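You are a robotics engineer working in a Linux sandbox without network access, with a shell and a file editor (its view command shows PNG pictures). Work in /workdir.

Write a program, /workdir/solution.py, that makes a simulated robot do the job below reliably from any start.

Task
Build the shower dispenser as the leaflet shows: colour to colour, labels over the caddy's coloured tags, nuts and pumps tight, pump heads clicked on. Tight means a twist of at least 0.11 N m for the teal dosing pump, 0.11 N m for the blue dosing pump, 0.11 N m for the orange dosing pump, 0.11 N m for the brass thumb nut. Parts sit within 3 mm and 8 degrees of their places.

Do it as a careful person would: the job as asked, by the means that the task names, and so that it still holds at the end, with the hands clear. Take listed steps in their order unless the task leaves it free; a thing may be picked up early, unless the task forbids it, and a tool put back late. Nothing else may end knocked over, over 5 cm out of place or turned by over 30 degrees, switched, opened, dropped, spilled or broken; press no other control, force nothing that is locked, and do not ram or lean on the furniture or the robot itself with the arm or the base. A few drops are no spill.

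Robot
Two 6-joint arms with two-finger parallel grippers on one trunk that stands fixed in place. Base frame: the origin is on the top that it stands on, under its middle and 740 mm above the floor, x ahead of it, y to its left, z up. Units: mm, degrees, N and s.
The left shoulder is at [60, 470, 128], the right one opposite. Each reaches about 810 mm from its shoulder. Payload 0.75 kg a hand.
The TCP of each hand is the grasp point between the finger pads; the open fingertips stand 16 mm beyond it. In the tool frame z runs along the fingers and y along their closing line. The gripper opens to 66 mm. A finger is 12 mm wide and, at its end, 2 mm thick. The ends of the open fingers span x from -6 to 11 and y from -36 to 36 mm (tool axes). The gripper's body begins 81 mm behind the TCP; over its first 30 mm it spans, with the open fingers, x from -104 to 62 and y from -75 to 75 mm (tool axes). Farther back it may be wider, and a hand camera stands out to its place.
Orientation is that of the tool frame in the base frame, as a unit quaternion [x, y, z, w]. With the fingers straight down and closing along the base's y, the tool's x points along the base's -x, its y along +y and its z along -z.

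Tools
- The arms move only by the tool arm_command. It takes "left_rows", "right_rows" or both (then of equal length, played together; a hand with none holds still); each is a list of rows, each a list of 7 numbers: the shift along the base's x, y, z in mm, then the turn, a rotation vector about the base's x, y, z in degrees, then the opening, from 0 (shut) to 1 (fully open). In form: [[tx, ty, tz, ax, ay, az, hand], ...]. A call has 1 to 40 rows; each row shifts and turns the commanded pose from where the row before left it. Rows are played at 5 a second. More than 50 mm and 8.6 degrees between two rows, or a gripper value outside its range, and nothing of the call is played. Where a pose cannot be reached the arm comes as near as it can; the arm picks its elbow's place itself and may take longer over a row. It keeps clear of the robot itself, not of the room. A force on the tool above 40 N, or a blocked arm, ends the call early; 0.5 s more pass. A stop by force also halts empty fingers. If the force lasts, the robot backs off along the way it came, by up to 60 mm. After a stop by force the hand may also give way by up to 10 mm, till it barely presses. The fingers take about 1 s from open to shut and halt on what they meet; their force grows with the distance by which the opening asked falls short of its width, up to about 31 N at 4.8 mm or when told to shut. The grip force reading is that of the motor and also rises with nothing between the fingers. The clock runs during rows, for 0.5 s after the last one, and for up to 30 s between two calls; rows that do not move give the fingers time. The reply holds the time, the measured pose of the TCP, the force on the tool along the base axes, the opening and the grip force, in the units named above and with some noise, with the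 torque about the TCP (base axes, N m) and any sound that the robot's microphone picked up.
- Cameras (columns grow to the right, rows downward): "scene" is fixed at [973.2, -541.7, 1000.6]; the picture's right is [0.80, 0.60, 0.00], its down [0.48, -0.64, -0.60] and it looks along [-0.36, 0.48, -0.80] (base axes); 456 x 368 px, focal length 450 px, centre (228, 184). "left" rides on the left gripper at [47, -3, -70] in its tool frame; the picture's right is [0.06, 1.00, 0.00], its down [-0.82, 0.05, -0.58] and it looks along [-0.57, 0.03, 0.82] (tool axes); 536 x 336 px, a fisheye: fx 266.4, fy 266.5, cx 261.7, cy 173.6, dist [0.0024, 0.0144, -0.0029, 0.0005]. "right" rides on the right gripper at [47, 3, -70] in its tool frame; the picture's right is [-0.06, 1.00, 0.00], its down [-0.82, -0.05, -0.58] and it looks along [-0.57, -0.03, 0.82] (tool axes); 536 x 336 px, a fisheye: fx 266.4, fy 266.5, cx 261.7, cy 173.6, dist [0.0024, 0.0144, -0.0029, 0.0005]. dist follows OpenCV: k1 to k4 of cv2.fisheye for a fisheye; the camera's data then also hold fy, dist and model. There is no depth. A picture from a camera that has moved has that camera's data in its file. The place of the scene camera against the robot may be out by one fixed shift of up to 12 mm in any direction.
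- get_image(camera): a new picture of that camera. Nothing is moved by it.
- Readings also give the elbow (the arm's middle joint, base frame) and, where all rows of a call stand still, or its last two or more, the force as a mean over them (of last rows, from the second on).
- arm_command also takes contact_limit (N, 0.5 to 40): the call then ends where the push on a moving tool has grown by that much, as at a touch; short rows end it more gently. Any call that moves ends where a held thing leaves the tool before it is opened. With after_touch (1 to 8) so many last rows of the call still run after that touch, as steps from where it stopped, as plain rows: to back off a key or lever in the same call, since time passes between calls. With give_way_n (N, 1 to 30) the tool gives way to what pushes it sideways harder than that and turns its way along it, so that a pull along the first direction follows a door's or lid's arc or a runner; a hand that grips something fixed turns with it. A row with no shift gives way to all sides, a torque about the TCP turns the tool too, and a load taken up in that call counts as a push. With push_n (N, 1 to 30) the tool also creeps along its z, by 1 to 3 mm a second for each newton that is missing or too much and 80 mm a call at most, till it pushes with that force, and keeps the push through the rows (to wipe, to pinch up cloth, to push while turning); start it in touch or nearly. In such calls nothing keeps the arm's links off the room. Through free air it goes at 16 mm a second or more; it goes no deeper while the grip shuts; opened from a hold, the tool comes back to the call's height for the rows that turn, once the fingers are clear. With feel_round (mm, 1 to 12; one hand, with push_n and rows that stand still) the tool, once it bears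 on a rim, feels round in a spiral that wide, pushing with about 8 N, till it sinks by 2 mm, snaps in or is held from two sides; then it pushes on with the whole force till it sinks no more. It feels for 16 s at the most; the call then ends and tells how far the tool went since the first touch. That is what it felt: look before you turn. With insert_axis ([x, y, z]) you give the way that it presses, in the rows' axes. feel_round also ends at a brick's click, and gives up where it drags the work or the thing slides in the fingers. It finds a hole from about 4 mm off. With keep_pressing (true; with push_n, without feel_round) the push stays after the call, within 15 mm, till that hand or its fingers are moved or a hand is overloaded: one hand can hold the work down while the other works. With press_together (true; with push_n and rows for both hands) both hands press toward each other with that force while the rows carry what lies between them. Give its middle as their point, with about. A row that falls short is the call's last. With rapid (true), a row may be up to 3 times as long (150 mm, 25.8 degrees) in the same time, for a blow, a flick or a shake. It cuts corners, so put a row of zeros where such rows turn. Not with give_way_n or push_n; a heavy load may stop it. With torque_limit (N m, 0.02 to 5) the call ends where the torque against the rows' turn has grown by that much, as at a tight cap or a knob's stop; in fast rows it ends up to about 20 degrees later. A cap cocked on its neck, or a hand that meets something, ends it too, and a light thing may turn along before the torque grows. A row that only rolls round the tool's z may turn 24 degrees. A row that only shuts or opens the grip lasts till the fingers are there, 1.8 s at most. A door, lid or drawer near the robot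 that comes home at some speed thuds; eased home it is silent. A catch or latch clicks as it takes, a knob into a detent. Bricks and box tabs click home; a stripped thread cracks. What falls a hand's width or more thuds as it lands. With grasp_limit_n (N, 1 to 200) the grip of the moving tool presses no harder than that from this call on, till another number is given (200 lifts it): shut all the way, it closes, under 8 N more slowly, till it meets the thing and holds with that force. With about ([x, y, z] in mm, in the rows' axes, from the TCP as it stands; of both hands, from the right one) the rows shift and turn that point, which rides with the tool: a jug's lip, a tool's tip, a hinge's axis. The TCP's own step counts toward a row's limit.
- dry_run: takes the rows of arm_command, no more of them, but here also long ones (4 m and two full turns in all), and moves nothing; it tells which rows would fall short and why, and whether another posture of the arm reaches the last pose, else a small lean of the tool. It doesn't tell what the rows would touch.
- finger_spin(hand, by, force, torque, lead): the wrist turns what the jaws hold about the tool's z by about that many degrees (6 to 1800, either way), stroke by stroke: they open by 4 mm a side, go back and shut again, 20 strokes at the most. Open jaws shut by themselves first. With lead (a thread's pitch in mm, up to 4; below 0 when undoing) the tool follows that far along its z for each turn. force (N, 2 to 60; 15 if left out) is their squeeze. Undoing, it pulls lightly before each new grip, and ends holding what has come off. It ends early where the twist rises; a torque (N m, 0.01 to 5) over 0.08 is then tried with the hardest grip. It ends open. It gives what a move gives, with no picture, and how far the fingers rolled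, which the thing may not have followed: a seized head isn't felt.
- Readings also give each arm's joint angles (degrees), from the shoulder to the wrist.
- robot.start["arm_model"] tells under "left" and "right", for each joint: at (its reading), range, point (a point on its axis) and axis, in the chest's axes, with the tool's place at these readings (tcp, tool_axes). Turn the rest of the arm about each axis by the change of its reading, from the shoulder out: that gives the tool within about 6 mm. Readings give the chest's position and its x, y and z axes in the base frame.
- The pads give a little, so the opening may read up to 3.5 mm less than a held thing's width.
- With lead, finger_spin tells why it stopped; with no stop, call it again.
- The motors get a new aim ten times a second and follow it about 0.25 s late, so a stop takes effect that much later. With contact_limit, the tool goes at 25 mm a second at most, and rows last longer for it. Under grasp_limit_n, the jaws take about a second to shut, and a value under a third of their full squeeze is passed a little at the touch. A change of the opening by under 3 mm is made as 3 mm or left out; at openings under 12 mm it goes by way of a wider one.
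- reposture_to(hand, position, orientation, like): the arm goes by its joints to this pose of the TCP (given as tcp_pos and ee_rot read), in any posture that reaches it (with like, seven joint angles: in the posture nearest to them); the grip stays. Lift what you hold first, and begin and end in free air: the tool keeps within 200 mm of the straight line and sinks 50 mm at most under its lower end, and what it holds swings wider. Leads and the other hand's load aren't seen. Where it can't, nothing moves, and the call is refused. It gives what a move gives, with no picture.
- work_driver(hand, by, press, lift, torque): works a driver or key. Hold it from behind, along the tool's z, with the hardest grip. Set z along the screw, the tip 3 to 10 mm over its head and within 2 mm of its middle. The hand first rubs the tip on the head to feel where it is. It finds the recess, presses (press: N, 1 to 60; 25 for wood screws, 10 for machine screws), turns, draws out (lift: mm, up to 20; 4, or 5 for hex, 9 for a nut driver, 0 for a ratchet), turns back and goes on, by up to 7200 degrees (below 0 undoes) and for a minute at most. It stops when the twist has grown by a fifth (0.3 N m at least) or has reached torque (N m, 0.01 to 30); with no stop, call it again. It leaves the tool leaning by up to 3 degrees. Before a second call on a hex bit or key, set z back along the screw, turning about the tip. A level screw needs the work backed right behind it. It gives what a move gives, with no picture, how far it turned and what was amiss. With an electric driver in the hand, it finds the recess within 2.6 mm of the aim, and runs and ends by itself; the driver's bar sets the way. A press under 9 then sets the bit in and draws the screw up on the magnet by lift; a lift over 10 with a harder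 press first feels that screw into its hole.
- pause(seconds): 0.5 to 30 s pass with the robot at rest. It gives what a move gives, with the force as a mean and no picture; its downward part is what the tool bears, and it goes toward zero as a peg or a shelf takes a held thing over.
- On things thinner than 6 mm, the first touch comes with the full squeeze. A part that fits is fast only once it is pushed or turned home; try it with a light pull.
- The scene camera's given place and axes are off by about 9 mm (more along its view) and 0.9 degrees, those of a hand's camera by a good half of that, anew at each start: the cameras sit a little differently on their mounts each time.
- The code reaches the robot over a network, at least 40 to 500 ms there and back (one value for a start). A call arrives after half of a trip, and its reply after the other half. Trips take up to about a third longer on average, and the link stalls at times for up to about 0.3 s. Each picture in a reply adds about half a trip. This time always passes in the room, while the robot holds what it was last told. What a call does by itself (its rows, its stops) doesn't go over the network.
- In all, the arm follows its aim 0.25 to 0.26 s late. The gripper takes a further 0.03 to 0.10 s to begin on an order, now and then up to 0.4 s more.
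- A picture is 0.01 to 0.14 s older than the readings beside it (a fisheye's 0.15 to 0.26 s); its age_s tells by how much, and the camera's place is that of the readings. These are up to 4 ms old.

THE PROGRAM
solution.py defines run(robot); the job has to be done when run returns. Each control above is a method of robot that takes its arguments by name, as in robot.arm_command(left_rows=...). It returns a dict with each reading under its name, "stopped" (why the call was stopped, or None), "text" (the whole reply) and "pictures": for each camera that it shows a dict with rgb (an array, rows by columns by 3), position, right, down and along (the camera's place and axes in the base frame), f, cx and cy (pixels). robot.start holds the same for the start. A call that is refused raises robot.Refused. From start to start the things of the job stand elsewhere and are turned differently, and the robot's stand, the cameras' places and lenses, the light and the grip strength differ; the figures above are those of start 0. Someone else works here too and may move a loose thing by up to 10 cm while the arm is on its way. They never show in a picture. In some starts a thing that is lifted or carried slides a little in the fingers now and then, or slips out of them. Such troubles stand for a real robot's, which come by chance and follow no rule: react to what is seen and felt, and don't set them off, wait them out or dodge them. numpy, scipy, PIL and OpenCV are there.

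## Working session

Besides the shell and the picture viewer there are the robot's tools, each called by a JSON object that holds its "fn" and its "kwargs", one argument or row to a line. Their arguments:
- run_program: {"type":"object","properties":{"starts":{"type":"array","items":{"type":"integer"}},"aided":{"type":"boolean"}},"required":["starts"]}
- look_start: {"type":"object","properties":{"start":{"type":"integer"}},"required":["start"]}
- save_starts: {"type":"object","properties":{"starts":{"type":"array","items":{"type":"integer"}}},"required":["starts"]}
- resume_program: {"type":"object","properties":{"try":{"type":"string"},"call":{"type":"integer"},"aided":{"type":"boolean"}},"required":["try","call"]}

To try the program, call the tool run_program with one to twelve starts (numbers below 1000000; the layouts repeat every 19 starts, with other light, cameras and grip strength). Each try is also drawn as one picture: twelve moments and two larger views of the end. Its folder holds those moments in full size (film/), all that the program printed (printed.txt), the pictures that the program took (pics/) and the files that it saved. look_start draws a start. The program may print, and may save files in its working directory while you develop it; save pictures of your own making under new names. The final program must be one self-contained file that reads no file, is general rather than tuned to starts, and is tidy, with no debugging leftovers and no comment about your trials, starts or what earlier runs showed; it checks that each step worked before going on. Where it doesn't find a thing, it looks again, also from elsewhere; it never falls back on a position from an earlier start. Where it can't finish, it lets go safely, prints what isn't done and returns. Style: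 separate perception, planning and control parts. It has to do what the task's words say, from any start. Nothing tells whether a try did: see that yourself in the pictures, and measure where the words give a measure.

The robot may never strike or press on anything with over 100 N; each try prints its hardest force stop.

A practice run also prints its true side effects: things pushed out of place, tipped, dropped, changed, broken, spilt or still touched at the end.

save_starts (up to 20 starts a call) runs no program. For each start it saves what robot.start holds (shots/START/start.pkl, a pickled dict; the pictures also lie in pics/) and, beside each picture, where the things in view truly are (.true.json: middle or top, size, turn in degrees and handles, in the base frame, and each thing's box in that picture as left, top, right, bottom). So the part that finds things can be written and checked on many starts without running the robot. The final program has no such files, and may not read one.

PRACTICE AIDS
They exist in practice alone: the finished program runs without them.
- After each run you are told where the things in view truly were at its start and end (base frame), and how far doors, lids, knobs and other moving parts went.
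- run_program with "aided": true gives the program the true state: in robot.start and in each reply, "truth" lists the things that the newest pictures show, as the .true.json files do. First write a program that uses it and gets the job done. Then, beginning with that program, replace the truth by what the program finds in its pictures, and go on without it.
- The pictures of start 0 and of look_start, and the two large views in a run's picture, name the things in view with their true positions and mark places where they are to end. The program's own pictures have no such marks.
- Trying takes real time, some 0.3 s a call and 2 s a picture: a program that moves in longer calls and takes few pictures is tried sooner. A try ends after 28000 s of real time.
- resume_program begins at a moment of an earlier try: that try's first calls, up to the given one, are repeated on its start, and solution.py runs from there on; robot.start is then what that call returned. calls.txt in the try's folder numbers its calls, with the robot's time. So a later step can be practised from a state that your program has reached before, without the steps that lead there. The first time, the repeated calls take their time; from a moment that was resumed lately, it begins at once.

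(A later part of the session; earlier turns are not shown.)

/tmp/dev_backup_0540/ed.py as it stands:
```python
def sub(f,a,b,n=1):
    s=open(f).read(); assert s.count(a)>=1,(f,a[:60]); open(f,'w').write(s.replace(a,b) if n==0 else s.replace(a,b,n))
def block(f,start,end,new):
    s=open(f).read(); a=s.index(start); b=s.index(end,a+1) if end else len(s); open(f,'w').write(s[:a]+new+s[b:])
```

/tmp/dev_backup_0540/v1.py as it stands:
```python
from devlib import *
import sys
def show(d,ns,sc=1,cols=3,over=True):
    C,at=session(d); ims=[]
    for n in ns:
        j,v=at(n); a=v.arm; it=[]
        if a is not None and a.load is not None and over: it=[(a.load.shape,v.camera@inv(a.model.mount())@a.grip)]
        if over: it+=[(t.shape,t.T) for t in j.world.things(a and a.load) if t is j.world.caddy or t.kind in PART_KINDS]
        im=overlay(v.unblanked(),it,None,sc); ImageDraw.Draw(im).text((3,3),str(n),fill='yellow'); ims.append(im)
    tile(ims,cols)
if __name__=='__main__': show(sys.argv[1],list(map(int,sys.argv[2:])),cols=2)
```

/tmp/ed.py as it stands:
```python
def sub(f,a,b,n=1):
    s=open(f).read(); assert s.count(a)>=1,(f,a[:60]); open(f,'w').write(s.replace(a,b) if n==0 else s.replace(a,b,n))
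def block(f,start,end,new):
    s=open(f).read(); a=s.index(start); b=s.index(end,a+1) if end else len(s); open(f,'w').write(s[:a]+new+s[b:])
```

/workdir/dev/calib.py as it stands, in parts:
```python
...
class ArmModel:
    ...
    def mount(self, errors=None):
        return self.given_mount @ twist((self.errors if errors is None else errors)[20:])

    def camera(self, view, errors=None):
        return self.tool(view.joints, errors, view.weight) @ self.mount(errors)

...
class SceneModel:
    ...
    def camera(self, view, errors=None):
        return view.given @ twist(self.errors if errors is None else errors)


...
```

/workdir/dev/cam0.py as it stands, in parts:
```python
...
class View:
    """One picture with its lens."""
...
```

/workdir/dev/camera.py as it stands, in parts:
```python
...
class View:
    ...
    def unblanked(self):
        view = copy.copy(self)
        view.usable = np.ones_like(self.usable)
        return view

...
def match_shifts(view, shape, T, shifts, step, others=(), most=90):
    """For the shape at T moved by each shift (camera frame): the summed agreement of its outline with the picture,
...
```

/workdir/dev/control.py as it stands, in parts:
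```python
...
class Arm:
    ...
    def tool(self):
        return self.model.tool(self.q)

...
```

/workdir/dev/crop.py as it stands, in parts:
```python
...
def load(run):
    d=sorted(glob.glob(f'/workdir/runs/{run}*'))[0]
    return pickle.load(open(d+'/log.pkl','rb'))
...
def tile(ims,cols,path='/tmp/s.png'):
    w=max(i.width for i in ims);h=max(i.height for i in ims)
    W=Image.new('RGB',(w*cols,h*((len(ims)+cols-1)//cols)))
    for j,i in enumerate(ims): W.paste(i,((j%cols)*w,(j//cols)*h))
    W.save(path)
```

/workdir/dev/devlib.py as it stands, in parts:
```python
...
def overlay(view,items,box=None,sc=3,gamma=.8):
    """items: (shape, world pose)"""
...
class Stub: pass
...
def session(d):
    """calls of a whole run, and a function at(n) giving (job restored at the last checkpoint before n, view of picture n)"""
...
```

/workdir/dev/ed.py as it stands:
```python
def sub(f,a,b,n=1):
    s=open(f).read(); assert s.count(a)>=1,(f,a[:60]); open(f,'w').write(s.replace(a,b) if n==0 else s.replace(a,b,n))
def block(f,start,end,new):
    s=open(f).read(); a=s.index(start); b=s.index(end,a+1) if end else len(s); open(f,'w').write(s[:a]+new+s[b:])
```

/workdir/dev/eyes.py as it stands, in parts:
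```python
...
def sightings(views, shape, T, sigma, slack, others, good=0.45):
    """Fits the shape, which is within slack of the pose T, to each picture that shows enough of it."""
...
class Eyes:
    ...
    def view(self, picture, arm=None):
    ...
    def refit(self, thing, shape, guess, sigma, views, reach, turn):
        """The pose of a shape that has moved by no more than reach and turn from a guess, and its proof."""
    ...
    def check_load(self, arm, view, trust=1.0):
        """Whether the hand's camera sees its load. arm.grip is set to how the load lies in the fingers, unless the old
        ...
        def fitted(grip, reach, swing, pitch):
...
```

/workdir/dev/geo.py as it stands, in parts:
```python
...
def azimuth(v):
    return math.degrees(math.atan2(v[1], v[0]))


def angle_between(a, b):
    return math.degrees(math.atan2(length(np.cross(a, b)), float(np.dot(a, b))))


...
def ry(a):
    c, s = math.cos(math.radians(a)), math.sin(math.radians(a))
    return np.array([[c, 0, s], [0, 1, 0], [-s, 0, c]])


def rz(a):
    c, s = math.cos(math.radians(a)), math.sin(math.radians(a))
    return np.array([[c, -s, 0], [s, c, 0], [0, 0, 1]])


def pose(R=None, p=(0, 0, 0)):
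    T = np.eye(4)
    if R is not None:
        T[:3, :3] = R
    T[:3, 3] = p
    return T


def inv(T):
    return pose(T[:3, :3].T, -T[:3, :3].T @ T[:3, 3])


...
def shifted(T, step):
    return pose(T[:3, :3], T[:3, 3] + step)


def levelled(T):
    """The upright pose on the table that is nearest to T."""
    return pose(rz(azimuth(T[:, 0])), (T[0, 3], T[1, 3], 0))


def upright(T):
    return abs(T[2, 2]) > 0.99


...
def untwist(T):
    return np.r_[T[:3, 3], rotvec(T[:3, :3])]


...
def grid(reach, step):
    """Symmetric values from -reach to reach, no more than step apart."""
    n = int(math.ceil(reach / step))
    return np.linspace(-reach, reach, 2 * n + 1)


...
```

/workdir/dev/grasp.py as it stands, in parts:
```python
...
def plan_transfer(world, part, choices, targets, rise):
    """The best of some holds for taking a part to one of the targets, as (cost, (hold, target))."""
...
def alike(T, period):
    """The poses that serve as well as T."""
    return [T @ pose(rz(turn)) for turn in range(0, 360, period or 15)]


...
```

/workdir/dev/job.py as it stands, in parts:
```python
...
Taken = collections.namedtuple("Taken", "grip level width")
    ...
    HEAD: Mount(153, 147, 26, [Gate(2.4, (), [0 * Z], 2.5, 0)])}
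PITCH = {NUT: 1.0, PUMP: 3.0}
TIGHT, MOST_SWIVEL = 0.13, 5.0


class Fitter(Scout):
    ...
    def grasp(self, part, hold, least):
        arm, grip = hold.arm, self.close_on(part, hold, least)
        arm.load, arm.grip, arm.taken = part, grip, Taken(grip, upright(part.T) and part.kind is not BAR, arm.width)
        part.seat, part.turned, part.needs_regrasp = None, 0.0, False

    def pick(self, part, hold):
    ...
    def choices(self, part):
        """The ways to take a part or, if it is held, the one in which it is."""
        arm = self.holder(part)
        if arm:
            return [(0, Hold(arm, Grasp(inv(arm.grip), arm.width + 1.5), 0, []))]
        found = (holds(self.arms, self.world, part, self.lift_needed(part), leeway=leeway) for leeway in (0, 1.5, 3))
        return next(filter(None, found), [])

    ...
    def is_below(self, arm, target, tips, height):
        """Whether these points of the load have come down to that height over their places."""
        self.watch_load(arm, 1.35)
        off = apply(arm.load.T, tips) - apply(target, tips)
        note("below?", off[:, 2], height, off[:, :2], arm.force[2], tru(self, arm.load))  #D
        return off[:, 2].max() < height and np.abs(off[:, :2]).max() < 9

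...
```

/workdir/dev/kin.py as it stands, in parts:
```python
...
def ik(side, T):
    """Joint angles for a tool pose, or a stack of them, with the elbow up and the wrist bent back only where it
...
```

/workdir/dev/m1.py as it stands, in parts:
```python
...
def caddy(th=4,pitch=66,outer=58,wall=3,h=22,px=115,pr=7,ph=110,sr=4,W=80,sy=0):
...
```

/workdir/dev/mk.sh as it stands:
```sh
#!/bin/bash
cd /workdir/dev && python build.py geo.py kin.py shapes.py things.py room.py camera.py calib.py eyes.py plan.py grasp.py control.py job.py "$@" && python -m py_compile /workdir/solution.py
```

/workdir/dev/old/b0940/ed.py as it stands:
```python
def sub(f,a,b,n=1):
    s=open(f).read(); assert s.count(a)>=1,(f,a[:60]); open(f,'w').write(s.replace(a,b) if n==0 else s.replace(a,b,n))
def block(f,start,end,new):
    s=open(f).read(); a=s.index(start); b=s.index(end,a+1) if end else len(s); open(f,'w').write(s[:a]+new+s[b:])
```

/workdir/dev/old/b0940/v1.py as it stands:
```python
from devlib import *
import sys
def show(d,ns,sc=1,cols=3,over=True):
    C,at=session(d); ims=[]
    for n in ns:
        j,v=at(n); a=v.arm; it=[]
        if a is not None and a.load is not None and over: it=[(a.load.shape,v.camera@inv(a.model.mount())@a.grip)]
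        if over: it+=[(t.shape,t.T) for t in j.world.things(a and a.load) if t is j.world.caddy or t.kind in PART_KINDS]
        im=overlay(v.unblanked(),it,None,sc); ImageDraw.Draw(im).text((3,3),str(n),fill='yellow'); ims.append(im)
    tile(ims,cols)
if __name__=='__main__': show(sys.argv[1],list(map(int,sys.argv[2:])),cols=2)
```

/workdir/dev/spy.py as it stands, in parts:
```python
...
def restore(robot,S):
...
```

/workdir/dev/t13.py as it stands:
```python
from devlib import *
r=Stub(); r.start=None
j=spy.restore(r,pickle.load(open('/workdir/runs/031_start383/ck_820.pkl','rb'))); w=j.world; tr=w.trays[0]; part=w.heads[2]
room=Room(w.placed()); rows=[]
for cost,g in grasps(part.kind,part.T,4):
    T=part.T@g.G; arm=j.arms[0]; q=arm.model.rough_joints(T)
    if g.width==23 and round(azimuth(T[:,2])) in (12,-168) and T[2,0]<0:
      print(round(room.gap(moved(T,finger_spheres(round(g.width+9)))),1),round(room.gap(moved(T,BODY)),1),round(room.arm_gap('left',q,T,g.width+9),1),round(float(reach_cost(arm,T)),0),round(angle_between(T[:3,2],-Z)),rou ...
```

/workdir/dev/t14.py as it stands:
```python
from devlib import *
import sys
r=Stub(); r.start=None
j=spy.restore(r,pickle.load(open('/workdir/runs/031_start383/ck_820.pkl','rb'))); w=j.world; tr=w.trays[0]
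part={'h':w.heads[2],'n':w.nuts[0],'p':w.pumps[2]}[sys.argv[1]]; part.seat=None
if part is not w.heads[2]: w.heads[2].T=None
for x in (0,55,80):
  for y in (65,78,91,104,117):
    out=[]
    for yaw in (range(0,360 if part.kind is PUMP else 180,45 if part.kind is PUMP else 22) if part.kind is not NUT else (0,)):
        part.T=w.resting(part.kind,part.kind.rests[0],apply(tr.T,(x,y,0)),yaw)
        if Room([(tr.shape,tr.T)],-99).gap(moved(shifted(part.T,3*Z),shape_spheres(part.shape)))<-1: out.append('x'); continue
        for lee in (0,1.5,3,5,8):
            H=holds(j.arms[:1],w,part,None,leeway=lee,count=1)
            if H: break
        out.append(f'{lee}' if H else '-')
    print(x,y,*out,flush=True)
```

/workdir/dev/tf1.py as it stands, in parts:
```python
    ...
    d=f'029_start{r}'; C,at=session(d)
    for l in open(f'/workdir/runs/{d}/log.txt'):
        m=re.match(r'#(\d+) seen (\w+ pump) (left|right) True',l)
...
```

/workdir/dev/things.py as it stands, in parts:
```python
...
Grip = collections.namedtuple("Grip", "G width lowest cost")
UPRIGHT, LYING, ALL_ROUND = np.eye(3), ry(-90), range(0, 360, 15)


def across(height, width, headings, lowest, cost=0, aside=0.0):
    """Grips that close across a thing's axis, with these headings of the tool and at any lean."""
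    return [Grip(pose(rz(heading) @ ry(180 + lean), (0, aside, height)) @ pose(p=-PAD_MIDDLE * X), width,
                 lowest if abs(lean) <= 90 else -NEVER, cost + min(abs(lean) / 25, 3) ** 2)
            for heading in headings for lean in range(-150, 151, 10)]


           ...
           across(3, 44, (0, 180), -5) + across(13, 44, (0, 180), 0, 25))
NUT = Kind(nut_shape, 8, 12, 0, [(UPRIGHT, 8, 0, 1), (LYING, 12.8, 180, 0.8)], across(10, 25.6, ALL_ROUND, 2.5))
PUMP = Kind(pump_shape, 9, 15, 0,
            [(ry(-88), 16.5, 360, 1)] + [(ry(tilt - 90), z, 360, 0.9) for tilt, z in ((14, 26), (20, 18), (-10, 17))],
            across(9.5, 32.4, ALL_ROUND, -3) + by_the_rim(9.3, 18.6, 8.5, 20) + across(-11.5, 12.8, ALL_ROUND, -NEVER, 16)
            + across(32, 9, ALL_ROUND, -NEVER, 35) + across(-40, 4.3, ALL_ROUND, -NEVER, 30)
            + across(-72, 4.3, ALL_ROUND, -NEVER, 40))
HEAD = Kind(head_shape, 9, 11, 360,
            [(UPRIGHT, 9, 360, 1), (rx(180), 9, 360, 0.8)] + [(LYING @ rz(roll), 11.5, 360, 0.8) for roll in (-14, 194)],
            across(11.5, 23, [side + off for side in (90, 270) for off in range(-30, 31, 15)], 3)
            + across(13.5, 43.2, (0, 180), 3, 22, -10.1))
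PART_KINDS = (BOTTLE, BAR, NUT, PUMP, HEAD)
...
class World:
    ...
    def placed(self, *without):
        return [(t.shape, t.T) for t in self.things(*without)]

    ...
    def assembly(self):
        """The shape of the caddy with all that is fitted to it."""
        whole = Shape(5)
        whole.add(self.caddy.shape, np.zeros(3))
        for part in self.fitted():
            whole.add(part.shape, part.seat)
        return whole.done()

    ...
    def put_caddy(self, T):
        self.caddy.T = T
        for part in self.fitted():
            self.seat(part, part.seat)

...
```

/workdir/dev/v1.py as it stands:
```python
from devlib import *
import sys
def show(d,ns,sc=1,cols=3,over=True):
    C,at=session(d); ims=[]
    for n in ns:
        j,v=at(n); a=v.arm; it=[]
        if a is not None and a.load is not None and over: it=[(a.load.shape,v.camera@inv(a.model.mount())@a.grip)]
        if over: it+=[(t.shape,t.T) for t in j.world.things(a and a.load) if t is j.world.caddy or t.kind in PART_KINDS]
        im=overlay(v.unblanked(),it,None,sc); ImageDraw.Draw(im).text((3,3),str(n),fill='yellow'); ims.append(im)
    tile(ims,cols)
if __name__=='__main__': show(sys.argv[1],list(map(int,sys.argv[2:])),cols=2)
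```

```bash
cd /workdir/dev; sed -i 's/round(azimuth(T\[:,2\])) in (12,-168)/abs(wrap(azimuth(T[:,2])-20,180))<12/' t13.py; python t13.py
```

```text
-1.8 9.8 -1.8 5.0 30 -167 -0.5 [   9.   32.   89.   10.   88. -158.] 25.6 (inf, None)
-4.1 6.0 -4.1 4.0 20 -167 -0.3 [  11.   25.   97.    8.   77. -156.] 25.2 (inf, None)
-4.7 7.2 -4.7 3.0 10 -167 -0.2 [  13.   19.  105.    4.   65. -153.] 24.3 (inf, None)
-4.1 5.9 -4.1 1.0 0 -166 -0.0 [  15.   14.  113.   -1.   53. -149.] 22.9 (inf, None)
-4.4 7.5 -4.4 1.0 30 -152 -0.5 [   6.   29.   92.   16.   84. -148.] 25.6 (inf, None)
-2.7 4.5 -2.7 0.0 20 -152 -0.3 [   8.   24.   99.   12.   74. -145.] 25.2 (inf, None)
-4.7 3.8 -4.7 0.0 10 -152 -0.2 [  11.   18.  106.    7.   64. -141.] 24.3 (inf, None)
-4.1 5.8 -4.1 0.0 0 -166 -0.0 [  15.   14.  113.   -1.   53. -134.] 22.9 (inf, None)
-4.1 -1.0 -4.1 0.0 0 -166 -0.0 [  15.   14.  113.   -1.   53. -118.] 22.9 (inf, None)
-4.2 -10.0 -13.0 0.0 0 -166 -0.0 [  15.   14.  113.   -1.   54. -103.] 22.9 (inf, None)
-4.2 -15.9 -18.9 0.0 0 -166 -0.0 [ 15.  14. 112.  -1.  54. -88.] 22.9 (inf, None)
-3.6 0.7 -3.6 3.0 30 13 -0.5 [ 24.   5. 133. -47.  25.  81.] 25.6 (inf, None)
-2.2 3.3 -2.2 0.0 20 13 -0.3 [ 21.   6. 127. -22.  32.  54.] 25.2 (inf, None)
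-4.8 2.3 -4.8 0.0 10 13 -0.2 [ 17.  10. 119.  -8.  43.  39.] 24.3 (inf, None)
-0.4 -4.3 -7.3 0.0 30 28 -0.5 [ 28.   7. 129. -47.  35.  96.] 25.6 (inf, None)
-3.9 -5.5 -8.5 0.0 20 28 -0.3 [ 23.   8. 124. -26.  38.  74.] 25.2 (inf, None)
-4.7 -1.2 -4.7 0.0 10 28 -0.2 [ 19.  11. 118. -11.  45.  57.] 24.3 (inf, None)
```

```bash
cd /workdir/dev; python - <<'E'
from ed import *
sub('things.py','''def across(height, width, headings, lowest, cost=0, aside=0.0):
    """Grips that close across a thing's axis, with these headings of the tool and at any lean."""''','''def across(height, width, headings, lowest, cost=0, aside=0.0, leans=range(-150, 151, 10)):
    """Grips that close across a thing's axis, with these headings and leans of the tool."""''')
sub('things.py','for heading in headings for lean in range(-150, 151, 10)]','for heading in headings for lean in leans]')
sub('things.py','''UPRIGHT, LYING, ALL_ROUND = np.eye(3), ry(-90), range(0, 360, 15)
''','''UPRIGHT, LYING, ALL_ROUND = np.eye(3), ry(-90), range(0, 360, 15)
BESIDE_NOZZLE = [side + off for side in (90, 270) for off in range(-30, 31, 15)]
UNDER_RACK = range(35, 61, 5)
''')
sub('things.py','''(LYING, 12.8, 180, 0.8)], across(10, 25.6, ALL_ROUND, 2.5))''','''(LYING, 12.8, 180, 0.8)],
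           across(10, 25.6, ALL_ROUND, 2.5) + across(13, 25.6, ALL_ROUND, 2.5, 15, leans=UNDER_RACK))''')
sub('things.py','''            across(11.5, 23, [side + off for side in (90, 270) for off in range(-30, 31, 15)], 3)
            + across(13.5, 43.2, (0, 180), 3, 22, -10.1))''','''            across(11.5, 23, BESIDE_NOZZLE, 3) + across(13.5, 43.2, (0, 180), 3, 22, -10.1)
            + across(14, 23, BESIDE_NOZZLE + [48, 132, 228, 312], 3, 15, leans=UNDER_RACK))''')
E
python t13.py | awk '$5>30'; (time python t14.py h) > /tmp/h.txt 2>&1 & python t14.py n | tr '\n' '|'; wait; cat /tmp/h.txt
```

```text
0 65 0|0 78 1.5|0 91 8|0 104 5|0 117 x|55 65 0|55 78 0|55 91 8|55 104 5|55 117 x|80 65 0|80 78 5|80 91 8|80 104 8|80 117 x|0 65 0 0 0 0 0 0 0 0 0
0 78 3 5 8 1.5 1.5 1.5 1.5 3 8
0 91 0 8 8 8 8 8 8 8 8
0 104 3 8 5 5 5 5 5 8 5
0 117 0 8 0 0 0 0 0 8 0
55 65 0 1.5 0 0 0 0 0 1.5 3
55 78 0 8 3 1.5 3 1.5 3 8 8
55 91 8 8 8 8 8 8 8 8 8
55 104 8 8 8 5 5 5 5 8 8
55 117 0 8 8 0 0 0 0 1.5 8
80 65 1.5 5 0 1.5 0 1.5 3 5 1.5
80 78 8 5 5 5 5 5 8 5 1.5
80 91 8 8 8 8 8 8 8 x 8
80 104 8 8 8 5 8 8 x x 8
80 117 8 1.5 8 5 5 5 x x 8

real	1m44.943s
user	1m44.702s
sys	0m0.040s
```

```bash
cd /workdir/dev; sed -i 's/UNDER_RACK = range(35, 61, 5)/UNDER_RACK = range(-60, -34, 5)/' things.py
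python t13.py | awk '$5>30'; (time python t14.py h) > /tmp/h.txt 2>&1 & python t14.py n | tr '\n' '|'; wait; cat /tmp/h.txt
```

```text
-1.8 -1.9 -16.8 inf 60 -167 -0.9 [   6.   52.   66.   18.  120. -157.] 23.4 (inf, None)
-1.2 6.6 -10.0 11.0 55 -167 -0.8 [   6.   48.   69.   17.  115. -158.] 24.1 (inf, None)
-2.1 14.9 -2.3 8.0 50 -167 -0.8 [   7.   45.   73.   15.  110. -158.] 24.6 (inf, None)
-2.7 16.6 -2.7 5.0 45 -167 -0.7 [   7.   41.   77.   14.  104. -158.] 25.1 (inf, None)
-2.1 14.4 -2.1 5.0 40 -167 -0.6 [   8.   38.   81.   13.   99. -158.] 25.4 (inf, None)
-1.5 11.0 -1.5 5.0 35 -167 -0.6 [   8.   35.   85.   12.   94. -158.] 25.5 (inf, None)
-3.3 -2.8 -5.8 6.0 60 -152 -0.9 [   1.   48.   73.   27.  113. -150.] 23.4 (inf, None)
-2.0 2.9 -2.0 4.0 55 -152 -0.8 [   2.   45.   76.   25.  108. -150.] 24.1 (inf, None)
-2.2 10.1 -2.2 2.0 50 -152 -0.8 [   2.   42.   79.   23.  104. -150.] 24.6 (inf, None)
-3.2 9.6 -3.2 2.0 45 -152 -0.7 [   3.   39.   83.   21.   99. -150.] 25.1 (inf, None)
-3.9 6.6 -3.9 2.0 40 -152 -0.6 [   4.   35.   86.   20.   94. -150.] 25.4 (inf, None)
-3.5 6.0 -3.5 2.0 35 -152 -0.6 [   5.   32.   89.   18.   89. -149.] 25.5 (inf, None)
2.5 3.0 0.0 16.0 60 13 -0.9 [  36.   13.  147. -119.   48.  162.] 23.4 (inf, None)
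0.9 9.1 0.9 13.0 55 13 -0.8 [  34.   10.  145. -114.   41.  155.] 24.1 (inf, None)
-5.5 10.1 -5.5 9.0 50 13 -0.8 [  32.    8.  144. -107.   35.  146.] 24.7 (inf, None)
-3.5 6.4 -3.5 6.0 45 13 -0.7 [ 30.   6. 141. -96.  30. 133.] 25.1 (inf, None)
-4.0 4.0 -4.0 6.0 40 13 -0.6 [ 28.   5. 139. -82.  26. 117.] 25.4 (inf, None)
-4.3 4.2 -4.3 3.0 35 13 -0.6 [ 26.   5. 136. -64.  24.  99.] 25.6 (inf, None)
2.5 0.8 -2.2 10.0 60 28 -0.9 [ 41.  17. 138. -95.  55. 154.] 23.4 (inf, None)
-1.7 -3.3 -6.3 6.0 55 28 -0.8 [ 39.  14. 138. -91.  49. 147.] 24.1 (inf, None)
-5.8 -6.2 -9.2 4.0 50 28 -0.8 [ 37.  12. 136. -85.  45. 140.] 24.7 (inf, None)
-3.7 -4.9 -7.9 2.0 45 28 -0.7 [ 35.  10. 135. -77.  41. 130.] 25.1 (inf, None)
-1.4 -0.6 -3.6 1.0 40 28 -0.6 [ 33.   9. 133. -68.  38. 120.] 25.4 (inf, None)
0.1 -3.4 -6.4 0.0 35 28 -0.6 [ 30.   8. 131. -58.  36. 108.] 25.6 (inf, None)
0 65 0|0 78 0|0 91 0|0 104 0|0 117 x|55 65 0|55 78 0|55 91 5|55 104 0|55 117 x|80 65 1.5|80 78 5|80 91 8|80 104 8|80 117 x|0 65 0 0 0 0 0 0 0 0 0
0 78 3 5 0 0 0 0 0 8 8
0 91 0 8 8 5 1.5 3 0 8 8
0 104 3 5 5 1.5 0 0 0 8 5
0 117 0 1.5 0 0 0 0 0 8 0
55 65 0 1.5 1.5 0 0 0 0 1.5 3
55 78 0 8 8 1.5 0 0 0 8 5
55 91 5 8 5 5 5 5 5 8 8
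55 104 5 8 5 0 0 0 0 5 8
55 117 0 8 1.5 0 0 0 0 1.5 5
80 65 1.5 5 1.5 1.5 1.5 1.5 3 5 1.5
80 78 8 8 5 5 5 5 8 5 1.5
80 91 8 8 8 8 8 8 8 x 8
80 104 8 8 8 5 8 8 x x 8
80 117 8 1.5 8 3 5 3 x x 8

real	1m50.321s
user	1m50.185s
sys	0m0.064s
```

```bash
cd /workdir/dev; python - <<'E'
from ed import *
sub('job.py','for leeway in (0, 1.5, 3))','for leeway in LEEWAYS)')
sub('job.py','''PITCH = {NUT: 1.0, PUMP: 3.0}
''','''PITCH = {NUT: 1.0, PUMP: 3.0}
# How far the hand may brush past other things to take a part; the next one counts only if there is no way at all.
LEEWAYS = (0, 1.5, 3, 4.5, 6, 8)
''')
sub('job.py','''        part.seat, part.turned, part.needs_regrasp = None, 0.0, False
''','''        part.seat, part.turned = None, 0.0
        part.needs_regrasp = part.kind in (NUT, HEAD) and upright(part.T) and angle_between(hold.grasp.G[:3, 2], -Z) > 42
''')
E
cat > t15.py <<'E'
from devlib import *
import os
rows={}
for f in sorted(glob.glob('/workdir/runs/0[23]*/snaps.pkl')):
    S=pickle.load(open(f,'rb')); last=None
    for n in sorted(S):
        s=pickle.loads(S[n])
        for a in s['arms']:
            if a['load'] and 'bottle' in a['load'] and a.get('taken') and a['width']<30:
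                G=inv(a['taken'][0]); key=(f[14:26],a['load'],a['taken'][2])
                rows.setdefault(key,[azimuth(G[:,1])%90,a['taken'][2],0]); rows[key][2]=a['width']
for k,v in sorted(rows.items(),key=lambda kv:kv[1][0]): print(f'{v[0]:.0f}:{v[1]}>{v[2]}({k[0][9:]})',end='  ')
E
python t15.py
```

```text
0:22.8>22.9(12/)  15:22.1>22.1(24/)  15:22.1>22.1(12/)  15:22.2>22.2(389)  15:22.1>22.1(24/)  15:22.8>22.8(35/)  15:22.7>22.7(40/)  15:22.8>22.8(10/)  15:22.7>22.7(40/)  15:22.8>22.8(7/s)  15:21.8>21.8(389)  15:22.8>22.8(13/)  30:22.1>22.1(13/)  30:22.8>22.4(0/s)  30:22.8>22.8(8/s)  30:22.7>22.7(27/)  30:22.8>22.8(7/s)  45:22.7>22.5(4/s)  45:22.3>21.9(11/)  45:22.2>22.1(24/)  45:22.3>22.3(30/)  45:22.3>22.1(30/)  45:22.3>22.2(383)  60:22.4>22.1(0/s)  60:22.3>22.3(11/)  60:22.5>22.3(4/s)  60:22.8>22.8(23/)  60:22.3>22.3(23/)  60:22.8>22.8(30/)  60:22.3>22.3(30/)  60:22.5>22.5(33/)  60:22.7>22.6(40/)  60:22.2>22.2(12/)  60:22.4>22.0(15/)  60:22.6>22.6(30/)  60:22.3>22.1(30/)  75:22.8>22.8(8/s)  75:22.7>22.7(27/)  75:22.8>22.8(11/)  75:22.2>22.2(33/)  75:22.1>22.0(35/)  75:22.8>22.8(10/)  75:22.0>22.0(10/)  75:22.8>22.8(13/)  75:22.0>22.0(15/)  75:22.1>22.1(40/)  75:22.0>22.0(383)  75:22.7>22.7(383)  75:22.1>22.1(37/)  90:21.8>21.8(0/s)  90:22.0>22.0(4/s)  90:22.1>22.1(8/s)  90:21.8>21.8(23/)  90:22.0>22.0(27/)  90:22.0>22.0(33/)  90:21.8>21.8(35/)  90:21.9>21.9(37/)  90:21.8>21.8(40/)  90:21.6>21.6(15/)  90:21.8>21.8(40/)  90:21.7>21.7(7/s)  90:21.8>21.8(389)  
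```

```bash
cd /workdir/dev; ls ../runs/031_start381/pics | awk -F_ '$1>=106' | grep png | tr '\n' ' '; cat crop.py | head -20
```

```text
109_right.png 112_right.png 114_right.png 118_scene.png 120_right.png 121_scene.png 123_right.png 124_scene.png 128_right.png 129_scene.png 131_right.png 133_right.png 139_right.png 141_right.png 143_right.png 151_scene.png 153_right.png 154_scene.png 157_right.png 158_scene.png 161_right.png 163_right.png 166_scene.png 168_right.png 169_scene.png 172_right.png 173_scene.png 176_right.png 178_right.png 188_scene.png 190_right.png 191_scene.png 194_right.png 195_scene.png 198_right.png 200_right.png 207_scene.png 209_right.png 210_scene.png 213_right.png 214_scene.png 220_scene.png 222_left.png 224_left.png 226_left.png 230_right.png 235_right.png import sys, pickle, glob
from PIL import Image, ImageDraw
import numpy as np
def load(run):
    d=sorted(glob.glob(f'/workdir/runs/{run}*'))[0]
    return pickle.load(open(d+'/log.pkl','rb'))
def crop(rgb,box,sc,grid=True,gamma=1):
    x0,y0,x1,y1=box
    a=(255*(rgb/255.)**gamma).astype('uint8')
    im=Image.fromarray(a).crop(box).resize((int((x1-x0)*sc),int((y1-y0)*sc)),Image.BICUBIC)
    d=ImageDraw.Draw(im)
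    if grid:
        for x in range((x0//20+1)*20,x1,20): d.line([((x-x0+.5)*sc,0),((x-x0+.5)*sc,6)],fill='red'); d.text(((x-x0)*sc,7),str(x),fill='red')
        for y in range((y0//20+1)*20,y1,20): d.line([(0,(y-y0+.5)*sc),(6,(y-y0+.5)*sc)],fill='red'); d.text((7,(y-y0)*sc),str(y),fill='red')
    return im
def tile(ims,cols,path='/tmp/s.png'):
    w=max(i.width for i in ims);h=max(i.height for i in ims)
    W=Image.new('RGB',(w*cols,h*((len(ims)+cols-1)//cols)))
    for j,i in enumerate(ims): W.paste(i,((j%cols)*w,(j//cols)*h))
    W.save(path)
```

```bash
cd /workdir/dev; cat > t16.py <<'E'
from devlib import *
import json,builtins
r=Stub(); r.start=None
j=spy.restore(r,pickle.load(open('/workdir/runs/031_start381/ck_106.pkl','rb'))); w=j.world; part=w.bottles[1]; arm=j.arms[1]
cost,pl=plan_transfer(w,part,j.choices(part),alike(w.caddy.T@pose(p=(0,0,8)),360),40)
arm.load=part; arm.grip=inv(pl[0].grasp.G); arm.taken=Taken(arm.grip,True,22.8); arm.width=22.5
print(azimuth(pl[0].grasp.G[:,1]))
def pic(n):
    d=json.load(open(f'/workdir/runs/031_start381/pics/{n}_right.json')); d['rgb']=np.array(Image.open(f'/workdir/runs/031_start381/pics/{n}_right.png').convert('RGB'))
    arm.q=ik('right',View(d).given@inv(arm.model.given_mount)); return j.eyes.view(d,arm)
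ims=[]
for n in (139,141,143,153,157,161,163,168,172,176,178,190,194,198):
    v=pic(n); ok=j.eyes.check_load(arm,v); tool=inv(arm.model.mount())
    prof=[]
    for s in range(-24,25,4):
        sh=np.array([(a,0,b) for a in grid(4.5,1.5) for b in grid(4.5,1.5)])@tool[:3,:3].T
        t,c=match_shifts(v.unblanked(),part.shape,tool@inv(pl[0].grasp.G)@pose(rz(s)),sh,1.5,[(v.fingers,tool)]); prof.append((t/(c+.1)).max())
    print(n,np.round(j.eyes.proof,2).tolist(),untwist(pl[0].grasp.G@arm.grip),np.round(np.array(prof)*100).astype(int))
    ims.append(overlay(v.unblanked(),[(part.shape,v.camera@tool@arm.grip)],(130,60,400,336),1.1))
tile(ims,5)
E
python t16.py
```

```text
75.0
139 [0.66, 0.57] [ 0.1  0.4  1.8  0.2  0.1 -0.4] [42 47 48 54 63 66 67 63 54 58 57 51 45]
141 [0.57, 0.58] [ 0.1  0.4  1.8  0.2  0.1 -0.4] [41 43 43 48 54 58 59 57 52 56 56 52 46]
143 [0.57, 0.57] [ 0.9  0.1  2.   0.  -0.4 -2.5] [38 42 42 48 54 58 59 57 51 54 54 52 49]
153 [0.56, 0.57] [ 0.9  0.1  2.   0.  -0.4 -2.5] [44 43 44 48 53 56 55 54 52 56 55 52 47]
157 [0.47, 0.34, 0.54] [ 3.2 -0.   2.2 -0.2 -1.7  4.9] [33 36 38 40 43 42 44 46 41 45 47 48 48]
161 [0.51, 0.5] [ 4.3 -0.6  2.4 -0.5 -2.4  3.7] [30 33 34 35 37 38 39 40 37 41 44 46 47]
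163 [0.42, 0.49, 0.53] [ 4.3 -0.6  2.4 -0.5 -2.4  3.7] [32 34 35 38 36 35 36 39 38 42 44 45 46]
168 [0.51, 0.56] [ 4.3 -0.6  2.4 -0.5 -2.4  3.7] [32 36 35 37 37 40 42 42 39 44 46 48 48]
172 [0.45, 0.4, 0.59] [ 7.1 -0.5  2.8 -0.6 -3.9  4.6] [29 29 30 29 30 30 31 33 35 37 37 37 39]
176 [0.23, 0.54] [ 7.1 -0.5  2.8 -0.6 -3.9  4.6] [30 31 33 32 31 33 34 35 35 38 39 41 42]
178 [0.38, 0.48, 0.54] [ 7.1 -0.5  2.8 -0.6 -3.9  4.6] [30 31 32 31 31 32 32 33 34 37 39 40 41]
190 [0.27, 0.54] [ 7.1 -0.5  2.8 -0.6 -3.9  4.6] [29 31 32 31 30 31 33 35 35 38 39 40 43]
194 [0.19, 0.53] [ 7.1 -0.5  2.8 -0.6 -3.9  4.6] [29 32 30 31 31 31 34 34 34 35 37 38 42]
198 [0.14, 0.54] [ 7.1 -0.5  2.8 -0.6 -3.9  4.6] [32 34 32 34 33 35 36 36 35 37 39 41 43]
```

View /tmp/s.png

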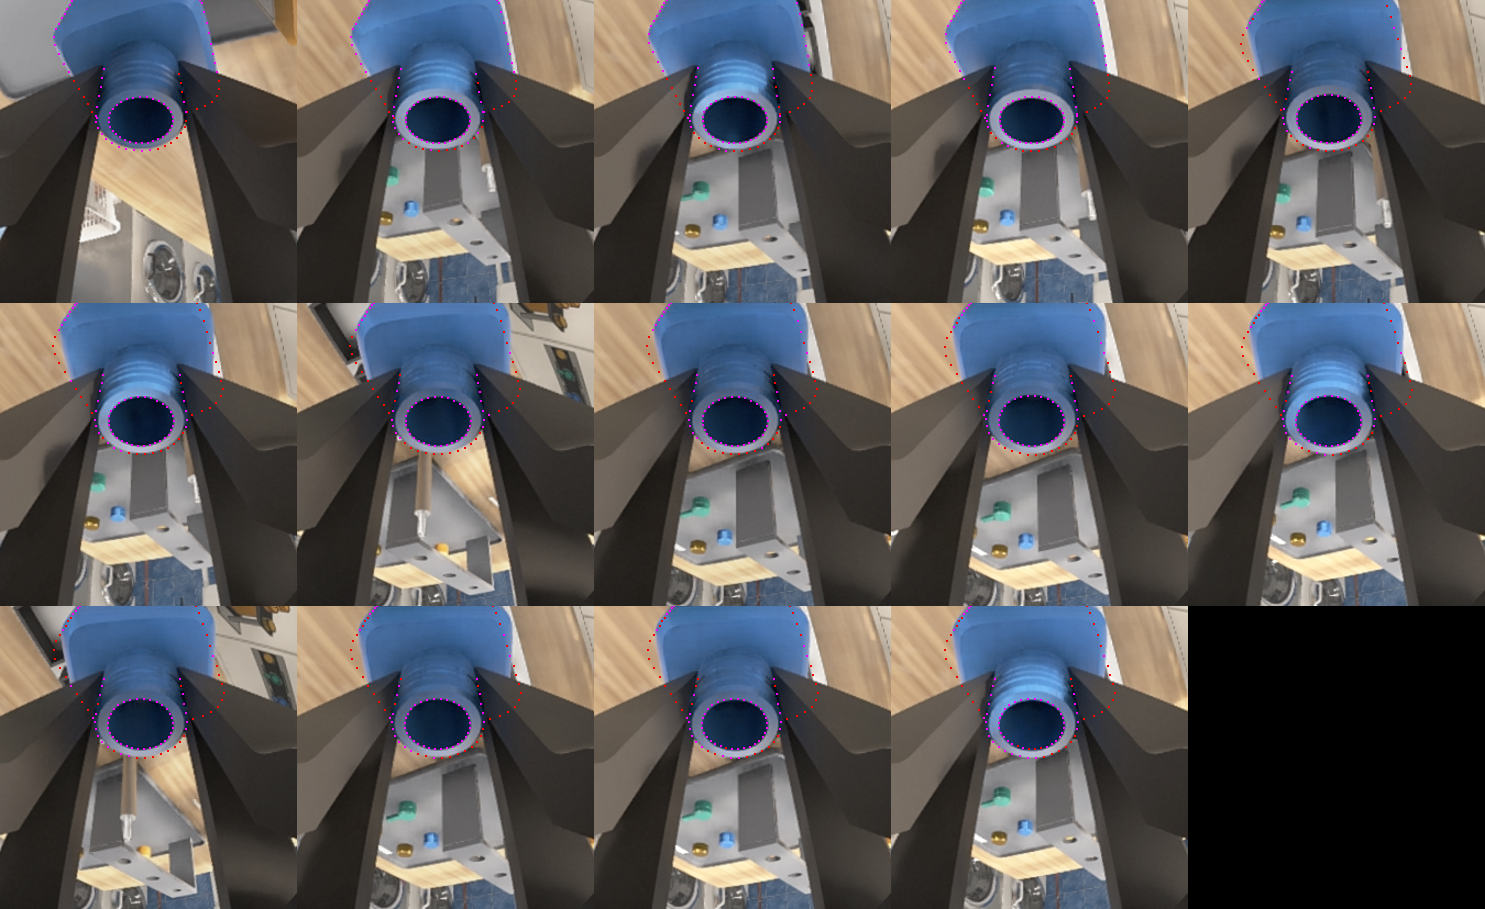

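```bash
cd /workdir/dev; python - <<'E'
from ed import *
sub('job.py','np.abs(off[:, :2]).max() < 9','np.abs(off[:, :2]).max() < max(9, 0.7 * arm.load.kind.bulk)')
E
./lg 031_start380 231 285 170; echo; ./lg 031_start389 320 372 170; echo; ./lg 031_start397 156 244 170
```

```text
#231 measured locking bar [0.4 -1.5 108.6 0.4 -0.1 -0.1] 0.47
#231 CHECKPOINT locking bar t 641.80 cpu 213
#231 plan first nut 113 8.35 inf (left 25.60 [-0.3 -0.4 -0.9]) None
#234 seen first nut left True [1.1 0.6 -0.2 -0.2 0.0 -0.0] 0.72
#236 arrived [-0.1 0.8 -3.3 -0.0 0.1 0.1]
#240 gripped [0.4 -2.1 -2.8 -0.5 -0.1 -0.1] 25.00 25.60
#242 plan first nut 1 0.00 inf (left 26.50 [-0.3 -0.4 -0.9]) None
#247 lookout [-10.0 17.3 -0.1] False [0.0 0.0 0.0 0.0 0.0 0.0] 0.19
#249 lookout [0.1 40.0 -0.1] False [0.0 0.0 0.0 0.0 0.0 0.0] 0.17
#251 lookout [20.0 -0.0 0.1] False [0.0 0.0 0.0 0.0 0.0 0.0] 0.11
#251 SETBACK the caddy does not show past the hand
#261 plan first nut 1 0.00 inf (left 26.50 [-0.3 -0.4 -0.9]) None
#266 lookout [-17.3 10.1 0.0] True [-0.8 0.3 1.2 0.2 -0.0 -0.2] 0.23
#270 settled 0 [-0.0 -0.4 0.4 -0.2 -0.3 -0.1] || true [-119.    1.  135.] yaw 83 tilt 0 caddy [340.0, 33.0] 90.0
#273 below? [-0.5] 3.00 [1.0 -0.3] 2.30 || true [-118.    0.  123.] yaw 83 tilt 6 caddy [340.0, 33.0] 90.0
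#277 inspect first nut 1 True [-120.2 0.7 121.7] 0.00 0.73 || true [-118.    1.  122.] yaw 83 tilt 0 caddy [340.0, 33.0] 90.0

#323 lies [-0.3 -0.5 -0.1 -0.1 -0.0 -0.0] 0.68
#323 plan first nut 82 9.41 inf (left 25.60 [0.5 -0.0 -0.9]) None
#325 seen first nut left True [0.0 0.3 -0.0 0.1 -0.0 0.0] 0.69
#327 arrived [2.6 -1.5 0.8 -0.0 -0.2 -0.3]
#329 gripped [-0.7 1.5 -2.8 -0.0 -0.0 0.2] 23.40 25.60
#331 plan first nut 1 1.12 inf (left 24.90 [0.5 -0.0 -0.9]) None
#335 lookout [-18.4 7.8 -0.0] False [0.0 0.0 0.0 0.0 0.0 0.0] 0.18
#337 lookout [-12.1 15.9 -0.0] False [0.0 0.0 0.0 0.0 0.0 0.0] 0.18
#339 lookout [-36.9 15.5 -0.1] False [0.0 0.0 0.0 0.0 0.0 0.0] 0.18
#339 SETBACK the caddy does not show past the hand
#349 plan first nut 1 1.43 inf (left 24.90 [0.5 -0.0 -0.9]) None
#354 lookout [-18.4 7.8 0.0] True [-0.2 0.1 0.4 0.2 0.0 0.0] 0.23
#358 settled 0 [-0.6 -0.2 -1.3 -0.3 -0.4 -0.3] || true [-118.9   -0.5  133. ] yaw -46 tilt 4 caddy [360.0, 33.0] 97.0
#361 below? [4.7] 3.00 [-0.4 -0.6] 9.30 || true [-118.9   -0.5  127. ] yaw -46 tilt 5 caddy [360.0, 32.0] 97.0
#365 below? [-1.2] 3.00 [-0.3 0.8] -0.30 || true [-118.1    0.4  122. ] yaw -46 tilt 0 caddy [359.0, 33.0] 98.0
#370 inspect first nut 1 True [-120.2 1.2 122.1] -0.00 0.62 || true [-118.1    0.4  122. ] yaw -46 tilt 0 caddy [359.0, 33.0] 98.0

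#156 label 2.00
#156 CHECKPOINT orange bottle t 339.50 cpu 64
#156 plan locking bar 30 11.32 inf (right 44 [0.3 -0.0 -0.9]) None
#159 seen locking bar right True [0.4 -0.1 -0.4 -0.8 0.1 -0.0] 0.46
#161 arrived [-0.5 0.4 -0.1 0.0 -0.4 0.4]
#162 gripped [-0.5 0.7 -0.1 0.0 -0.4 0.4] 42.90 44
#164 plan locking bar 1 6.98 inf (right 44.40 [0.3 0.0 -0.9]) None
#166 load True [-0.3 0.0 2.8 0.1 0.4 0.1] (0.64 0.59) 42.90
#170 lookout [39.8 -4.4 0.1] True [-2.0 -2.4 -1.9 0.3 0.2 -0.3] 0.26
#174 settled 1 [-0.6 -0.4 -2.0 -0.1 0.2 0.2] || true [ -1.7   2.3 137. ] yaw 0 tilt 1 caddy [363.0, 31.0] 98.0
#176 load True [0.5 0.1 -2.7 -0.1 0.7 -0.2] (0.59 0.56) 42.90
#177 below? [18.4 21.5] 15.50 [0.7 -0.1 -1.2 -0.5] 5.10 || true [ -0.9   1.1 130. ] yaw 1 tilt 1 caddy [363.0, 31.0] 98.0
#180 below? [9.4 8.8] 15.50 [-3.4 -2.6 -4.8 -2.8] 1.10 || true [ -1.6   3.2 119. ] yaw 2 tilt 4 caddy [361.0, 29.0] 97.0
#183 below? [8.7 8.9] 9.50 [-3.2 -2.0 -4.5 -2.2] 12.40 || true [ -0.6   3.1 119. ] yaw 2 tilt 4 caddy [361.0, 29.0] 97.0
#188 inspect locking bar 1 True [-3.6 2.8 111.7] 0.92 0.31 || true [ -1.6   3.2 119. ] yaw 2 tilt 5 caddy [361.0, 29.0] 97.0
#194 measured locking bar [1.5 -1.9 120.7 -2.1 -4.8 0.1] 0.35
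#194 SETBACK the locking bar is not down
#202 plan locking bar 28 10.14 inf (left 44 [-0.2 0.0 -1.0]) None
#204 seen locking bar left True [-3.0 -2.0 -2.7 -0.5 0.0 0.9] 0.49
#206 arrived [0.1 0.5 -1.9 -0.1 0.1 0.4]
#207 gripped [0.7 0.9 -2.1 0.1 -0.2 0.4] 42.90 44
#209 plan locking bar 1 10.83 inf (left 44.40 [-0.2 -0.0 -1.0]) None
#215 lookout [35.9 48.0 0.6] True [0.3 1.3 1.4 -0.2 0.4 -0.6] 0.41
#224 settled 5 [-0.6 1.5 -2.9 0.7 0.3 -0.0] || true [  2.   -0.2 134. ] yaw 0 tilt 1 caddy [361.0, 29.0] 97.0
#227 below? [20.2 16.9] 15.50 [1.5 -2.0 1.0 -2.1] 12.60 || true [ -2.2  -1.7 130. ] yaw 1 tilt 1 caddy [361.0, 29.0] 97.0
#230 load True [-4.0 -0.0 -0.2 -0.3 -1.9 -0.0] (0.52 0.45) 42.90
#231 below? [10.0 6.5] 15.50 [-1.0 -2.6 -1.2 -2.7] -1.20 || true [  0.1   1.  119. ] yaw 0 tilt 1 caddy [361.0, 30.0] 97.0
#233 load True [-4.1 0.0 0.7 0.1 0.4 -0.1] (0.51 0.46) 43.10
#234 below? [6.1 2.4] 9.50 [0.4 -8.2 0.2 -8.3] 10.40 || true [ -1.    0.1 115. ] yaw 0 tilt 1 caddy [361.0, 30.0] 97.0
#239 inspect locking bar 1 True [-3.3 0.2 108.4] 0.25 0.50 || true [ -1.    0.1 110. ] yaw 0 tilt 0 caddy [361.0, 30.0] 97.0
#244 measured locking bar [-1.0 -0.7 108.9 1.0 0.0 -0.1] 0.36
#244 CHECKPOINT locking bar t 505.00 cpu 210
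#244 plan first nut 89 12.50 inf (left 25.60 [0.5 -0.5 -0.8]) None
```

```bash
cd /workdir/dev; cat v2.py; python v2.py 031_start389 1.3 1 335 337 339 354; grep -h lookout ../runs/03[01]*/log.txt | awk '{print $NF}' | sort -n | awk '{a[NR]=$1} END{print NR; for(i=1;i<=40;i++) printf "%s ",a[i]}'
```

```text
from v1 import *
show(sys.argv[1],list(map(int,sys.argv[4:])),sc=float(sys.argv[2]),cols=2,over=sys.argv[3]=='1')
190
0.11 0.15 0.16 0.17 0.18 0.18 0.18 0.18 0.19 0.20 0.20 0.22 0.22 0.23 0.23 0.23 0.23 0.23 0.24 0.24 0.25 0.25 0.26 0.26 0.26 0.26 0.27 0.27 0.28 0.28 0.28 0.29 0.30 0.30 0.30 0.31 0.31 0.31 0.32 0.32 
```

View /tmp/s.png

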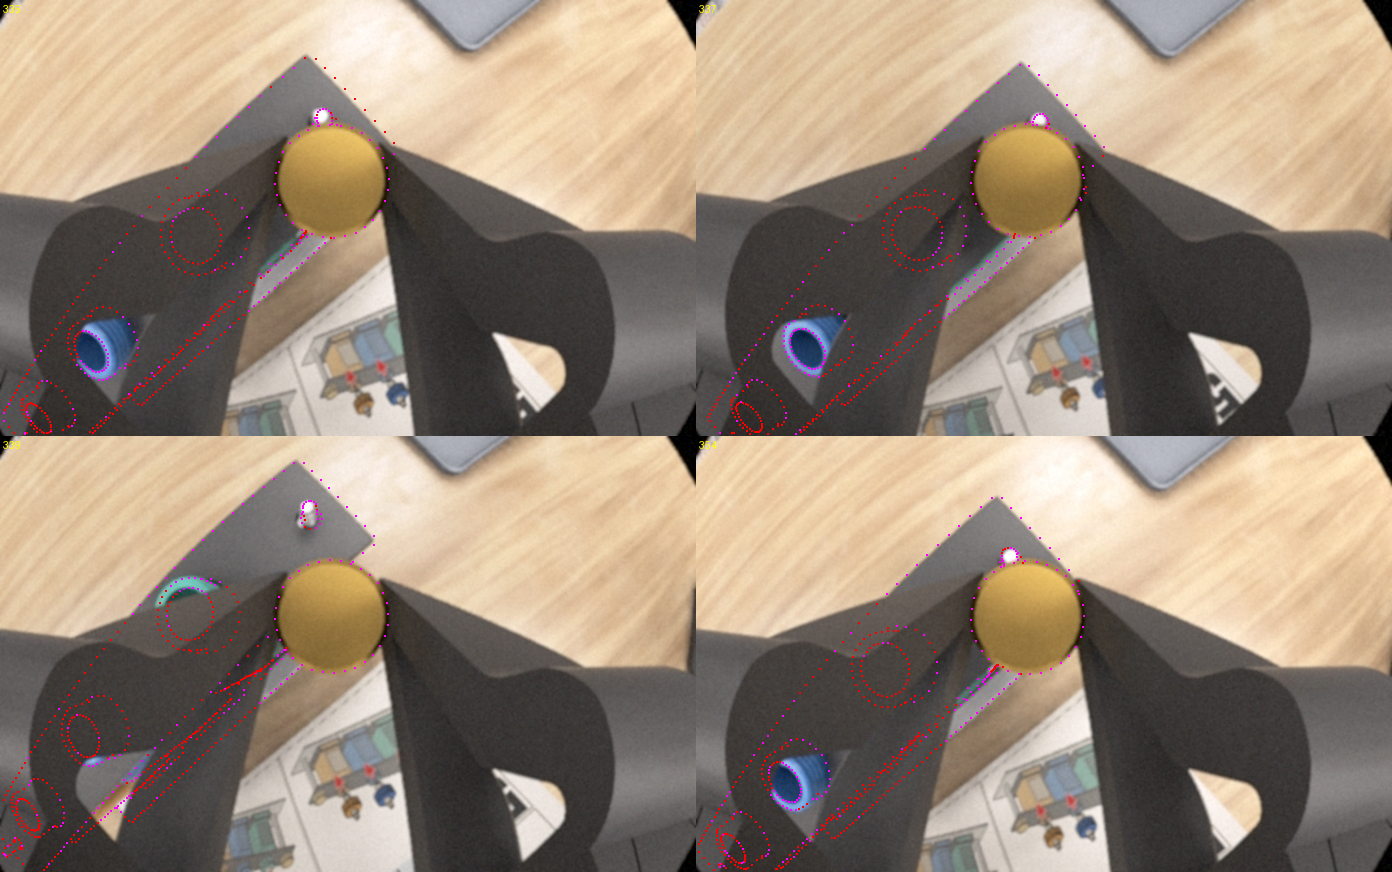

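```bash
cd /workdir/dev; cat > t17.py <<'E'
from devlib import *
import re,sys
rng=np.random.default_rng(0)
for d in sys.argv[1:]:
    C,at=session(d)
    for line in open(f'/workdir/runs/{d}/log.txt'):
        if ' lookout ' in line and float(line.split()[-1])<0.3:
            n=int(line.split()[0][1:]); j,v=at(n); w=j.world; T0=w.caddy.T; whole=w.assembly(); out=[]
            for k in range(7):
                w.put_caddy(shifted(T0,(k>0)*rng.uniform(15,40)*rz(60*k)@X))
                T,p=j.eyes.refit(w.caddy,whole,levelled(w.caddy.T),(6,6,1.2,.2,.2,3),[v],8,8/3)
                s=sightings([v],whole,T,(6,6,1.2,.2,.2,3),1.0,w.placed(w.caddy,*w.fitted()),0)
                out.append(f'{p:.2f}/{s[0].quality:.2f}/{s[0].count}' if s and p else '0')
            print(d[9:],n,v.arm.load.name[-6:],*out,flush=True)
E
python t17.py 031_start389 031_start383 030_start12 030_start10 030_start7 & python t17.py 030_start13 030_start15 030_start30 030_start40; wait
```

```text
389 335 st nut 0.11/0.60/82 0.09/0.54/62 0.08/0.56/84 0 0 0 0
13 134 bottle 0.24/0.73/127 0 0.23/0.73/127 0 0 0 0
389 337 st nut 0.14/0.74/76 0 0 0 0.17/0.55/90 0 0
13 305 nd nut 0.16/1.00/22 0 0 0 0.16/1.00/22 0 0.16/1.00/22
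389 339 st nut 0.15/0.55/104 0 0.08/0.58/36 0 0 0 0
13 307 nd nut 0.22/0.81/57 0.10/0.59/58 0 0 0 0 0
389 354 st nut 0.11/0.56/79 0 0 0 0 0 0
30 137 bottle 0 0 0 0 0.05/0.60/30 0 0
383 148 bottle 0.10/0.71/45 0 0 0 0.06/0.67/40 0.07/0.55/32 0
30 139 bottle 0.14/0.49/134 0 0 0 0.11/0.60/126 0 0
383 150 bottle 0.19/0.70/56 0 0 0 0 0 0
30 166 bottle 0 0 0 0 0 0.09/0.44/84 0
383 152 bottle 0.23/0.74/145 0 0 0 0 0 0
30 168 bottle 0.19/0.63/157 0 0 0 0 0 0
12 144 bottle 0.29/0.55/174 0 0 0 0 0 0
40 344 nd nut 0 0 0 0 0 0 0.01/0.45/24
10 334 nd nut 0.20/0.86/144 0 0 0 0 0.18/0.83/122 0
10 671 p head 0.19/0.53/162 0 0 0 0 0 0
7 223 st nut 0.27/0.70/150 0 0 0 0 0 0
7 324 nd nut 0.19/0.71/117 0 0 0 0 0 0
```

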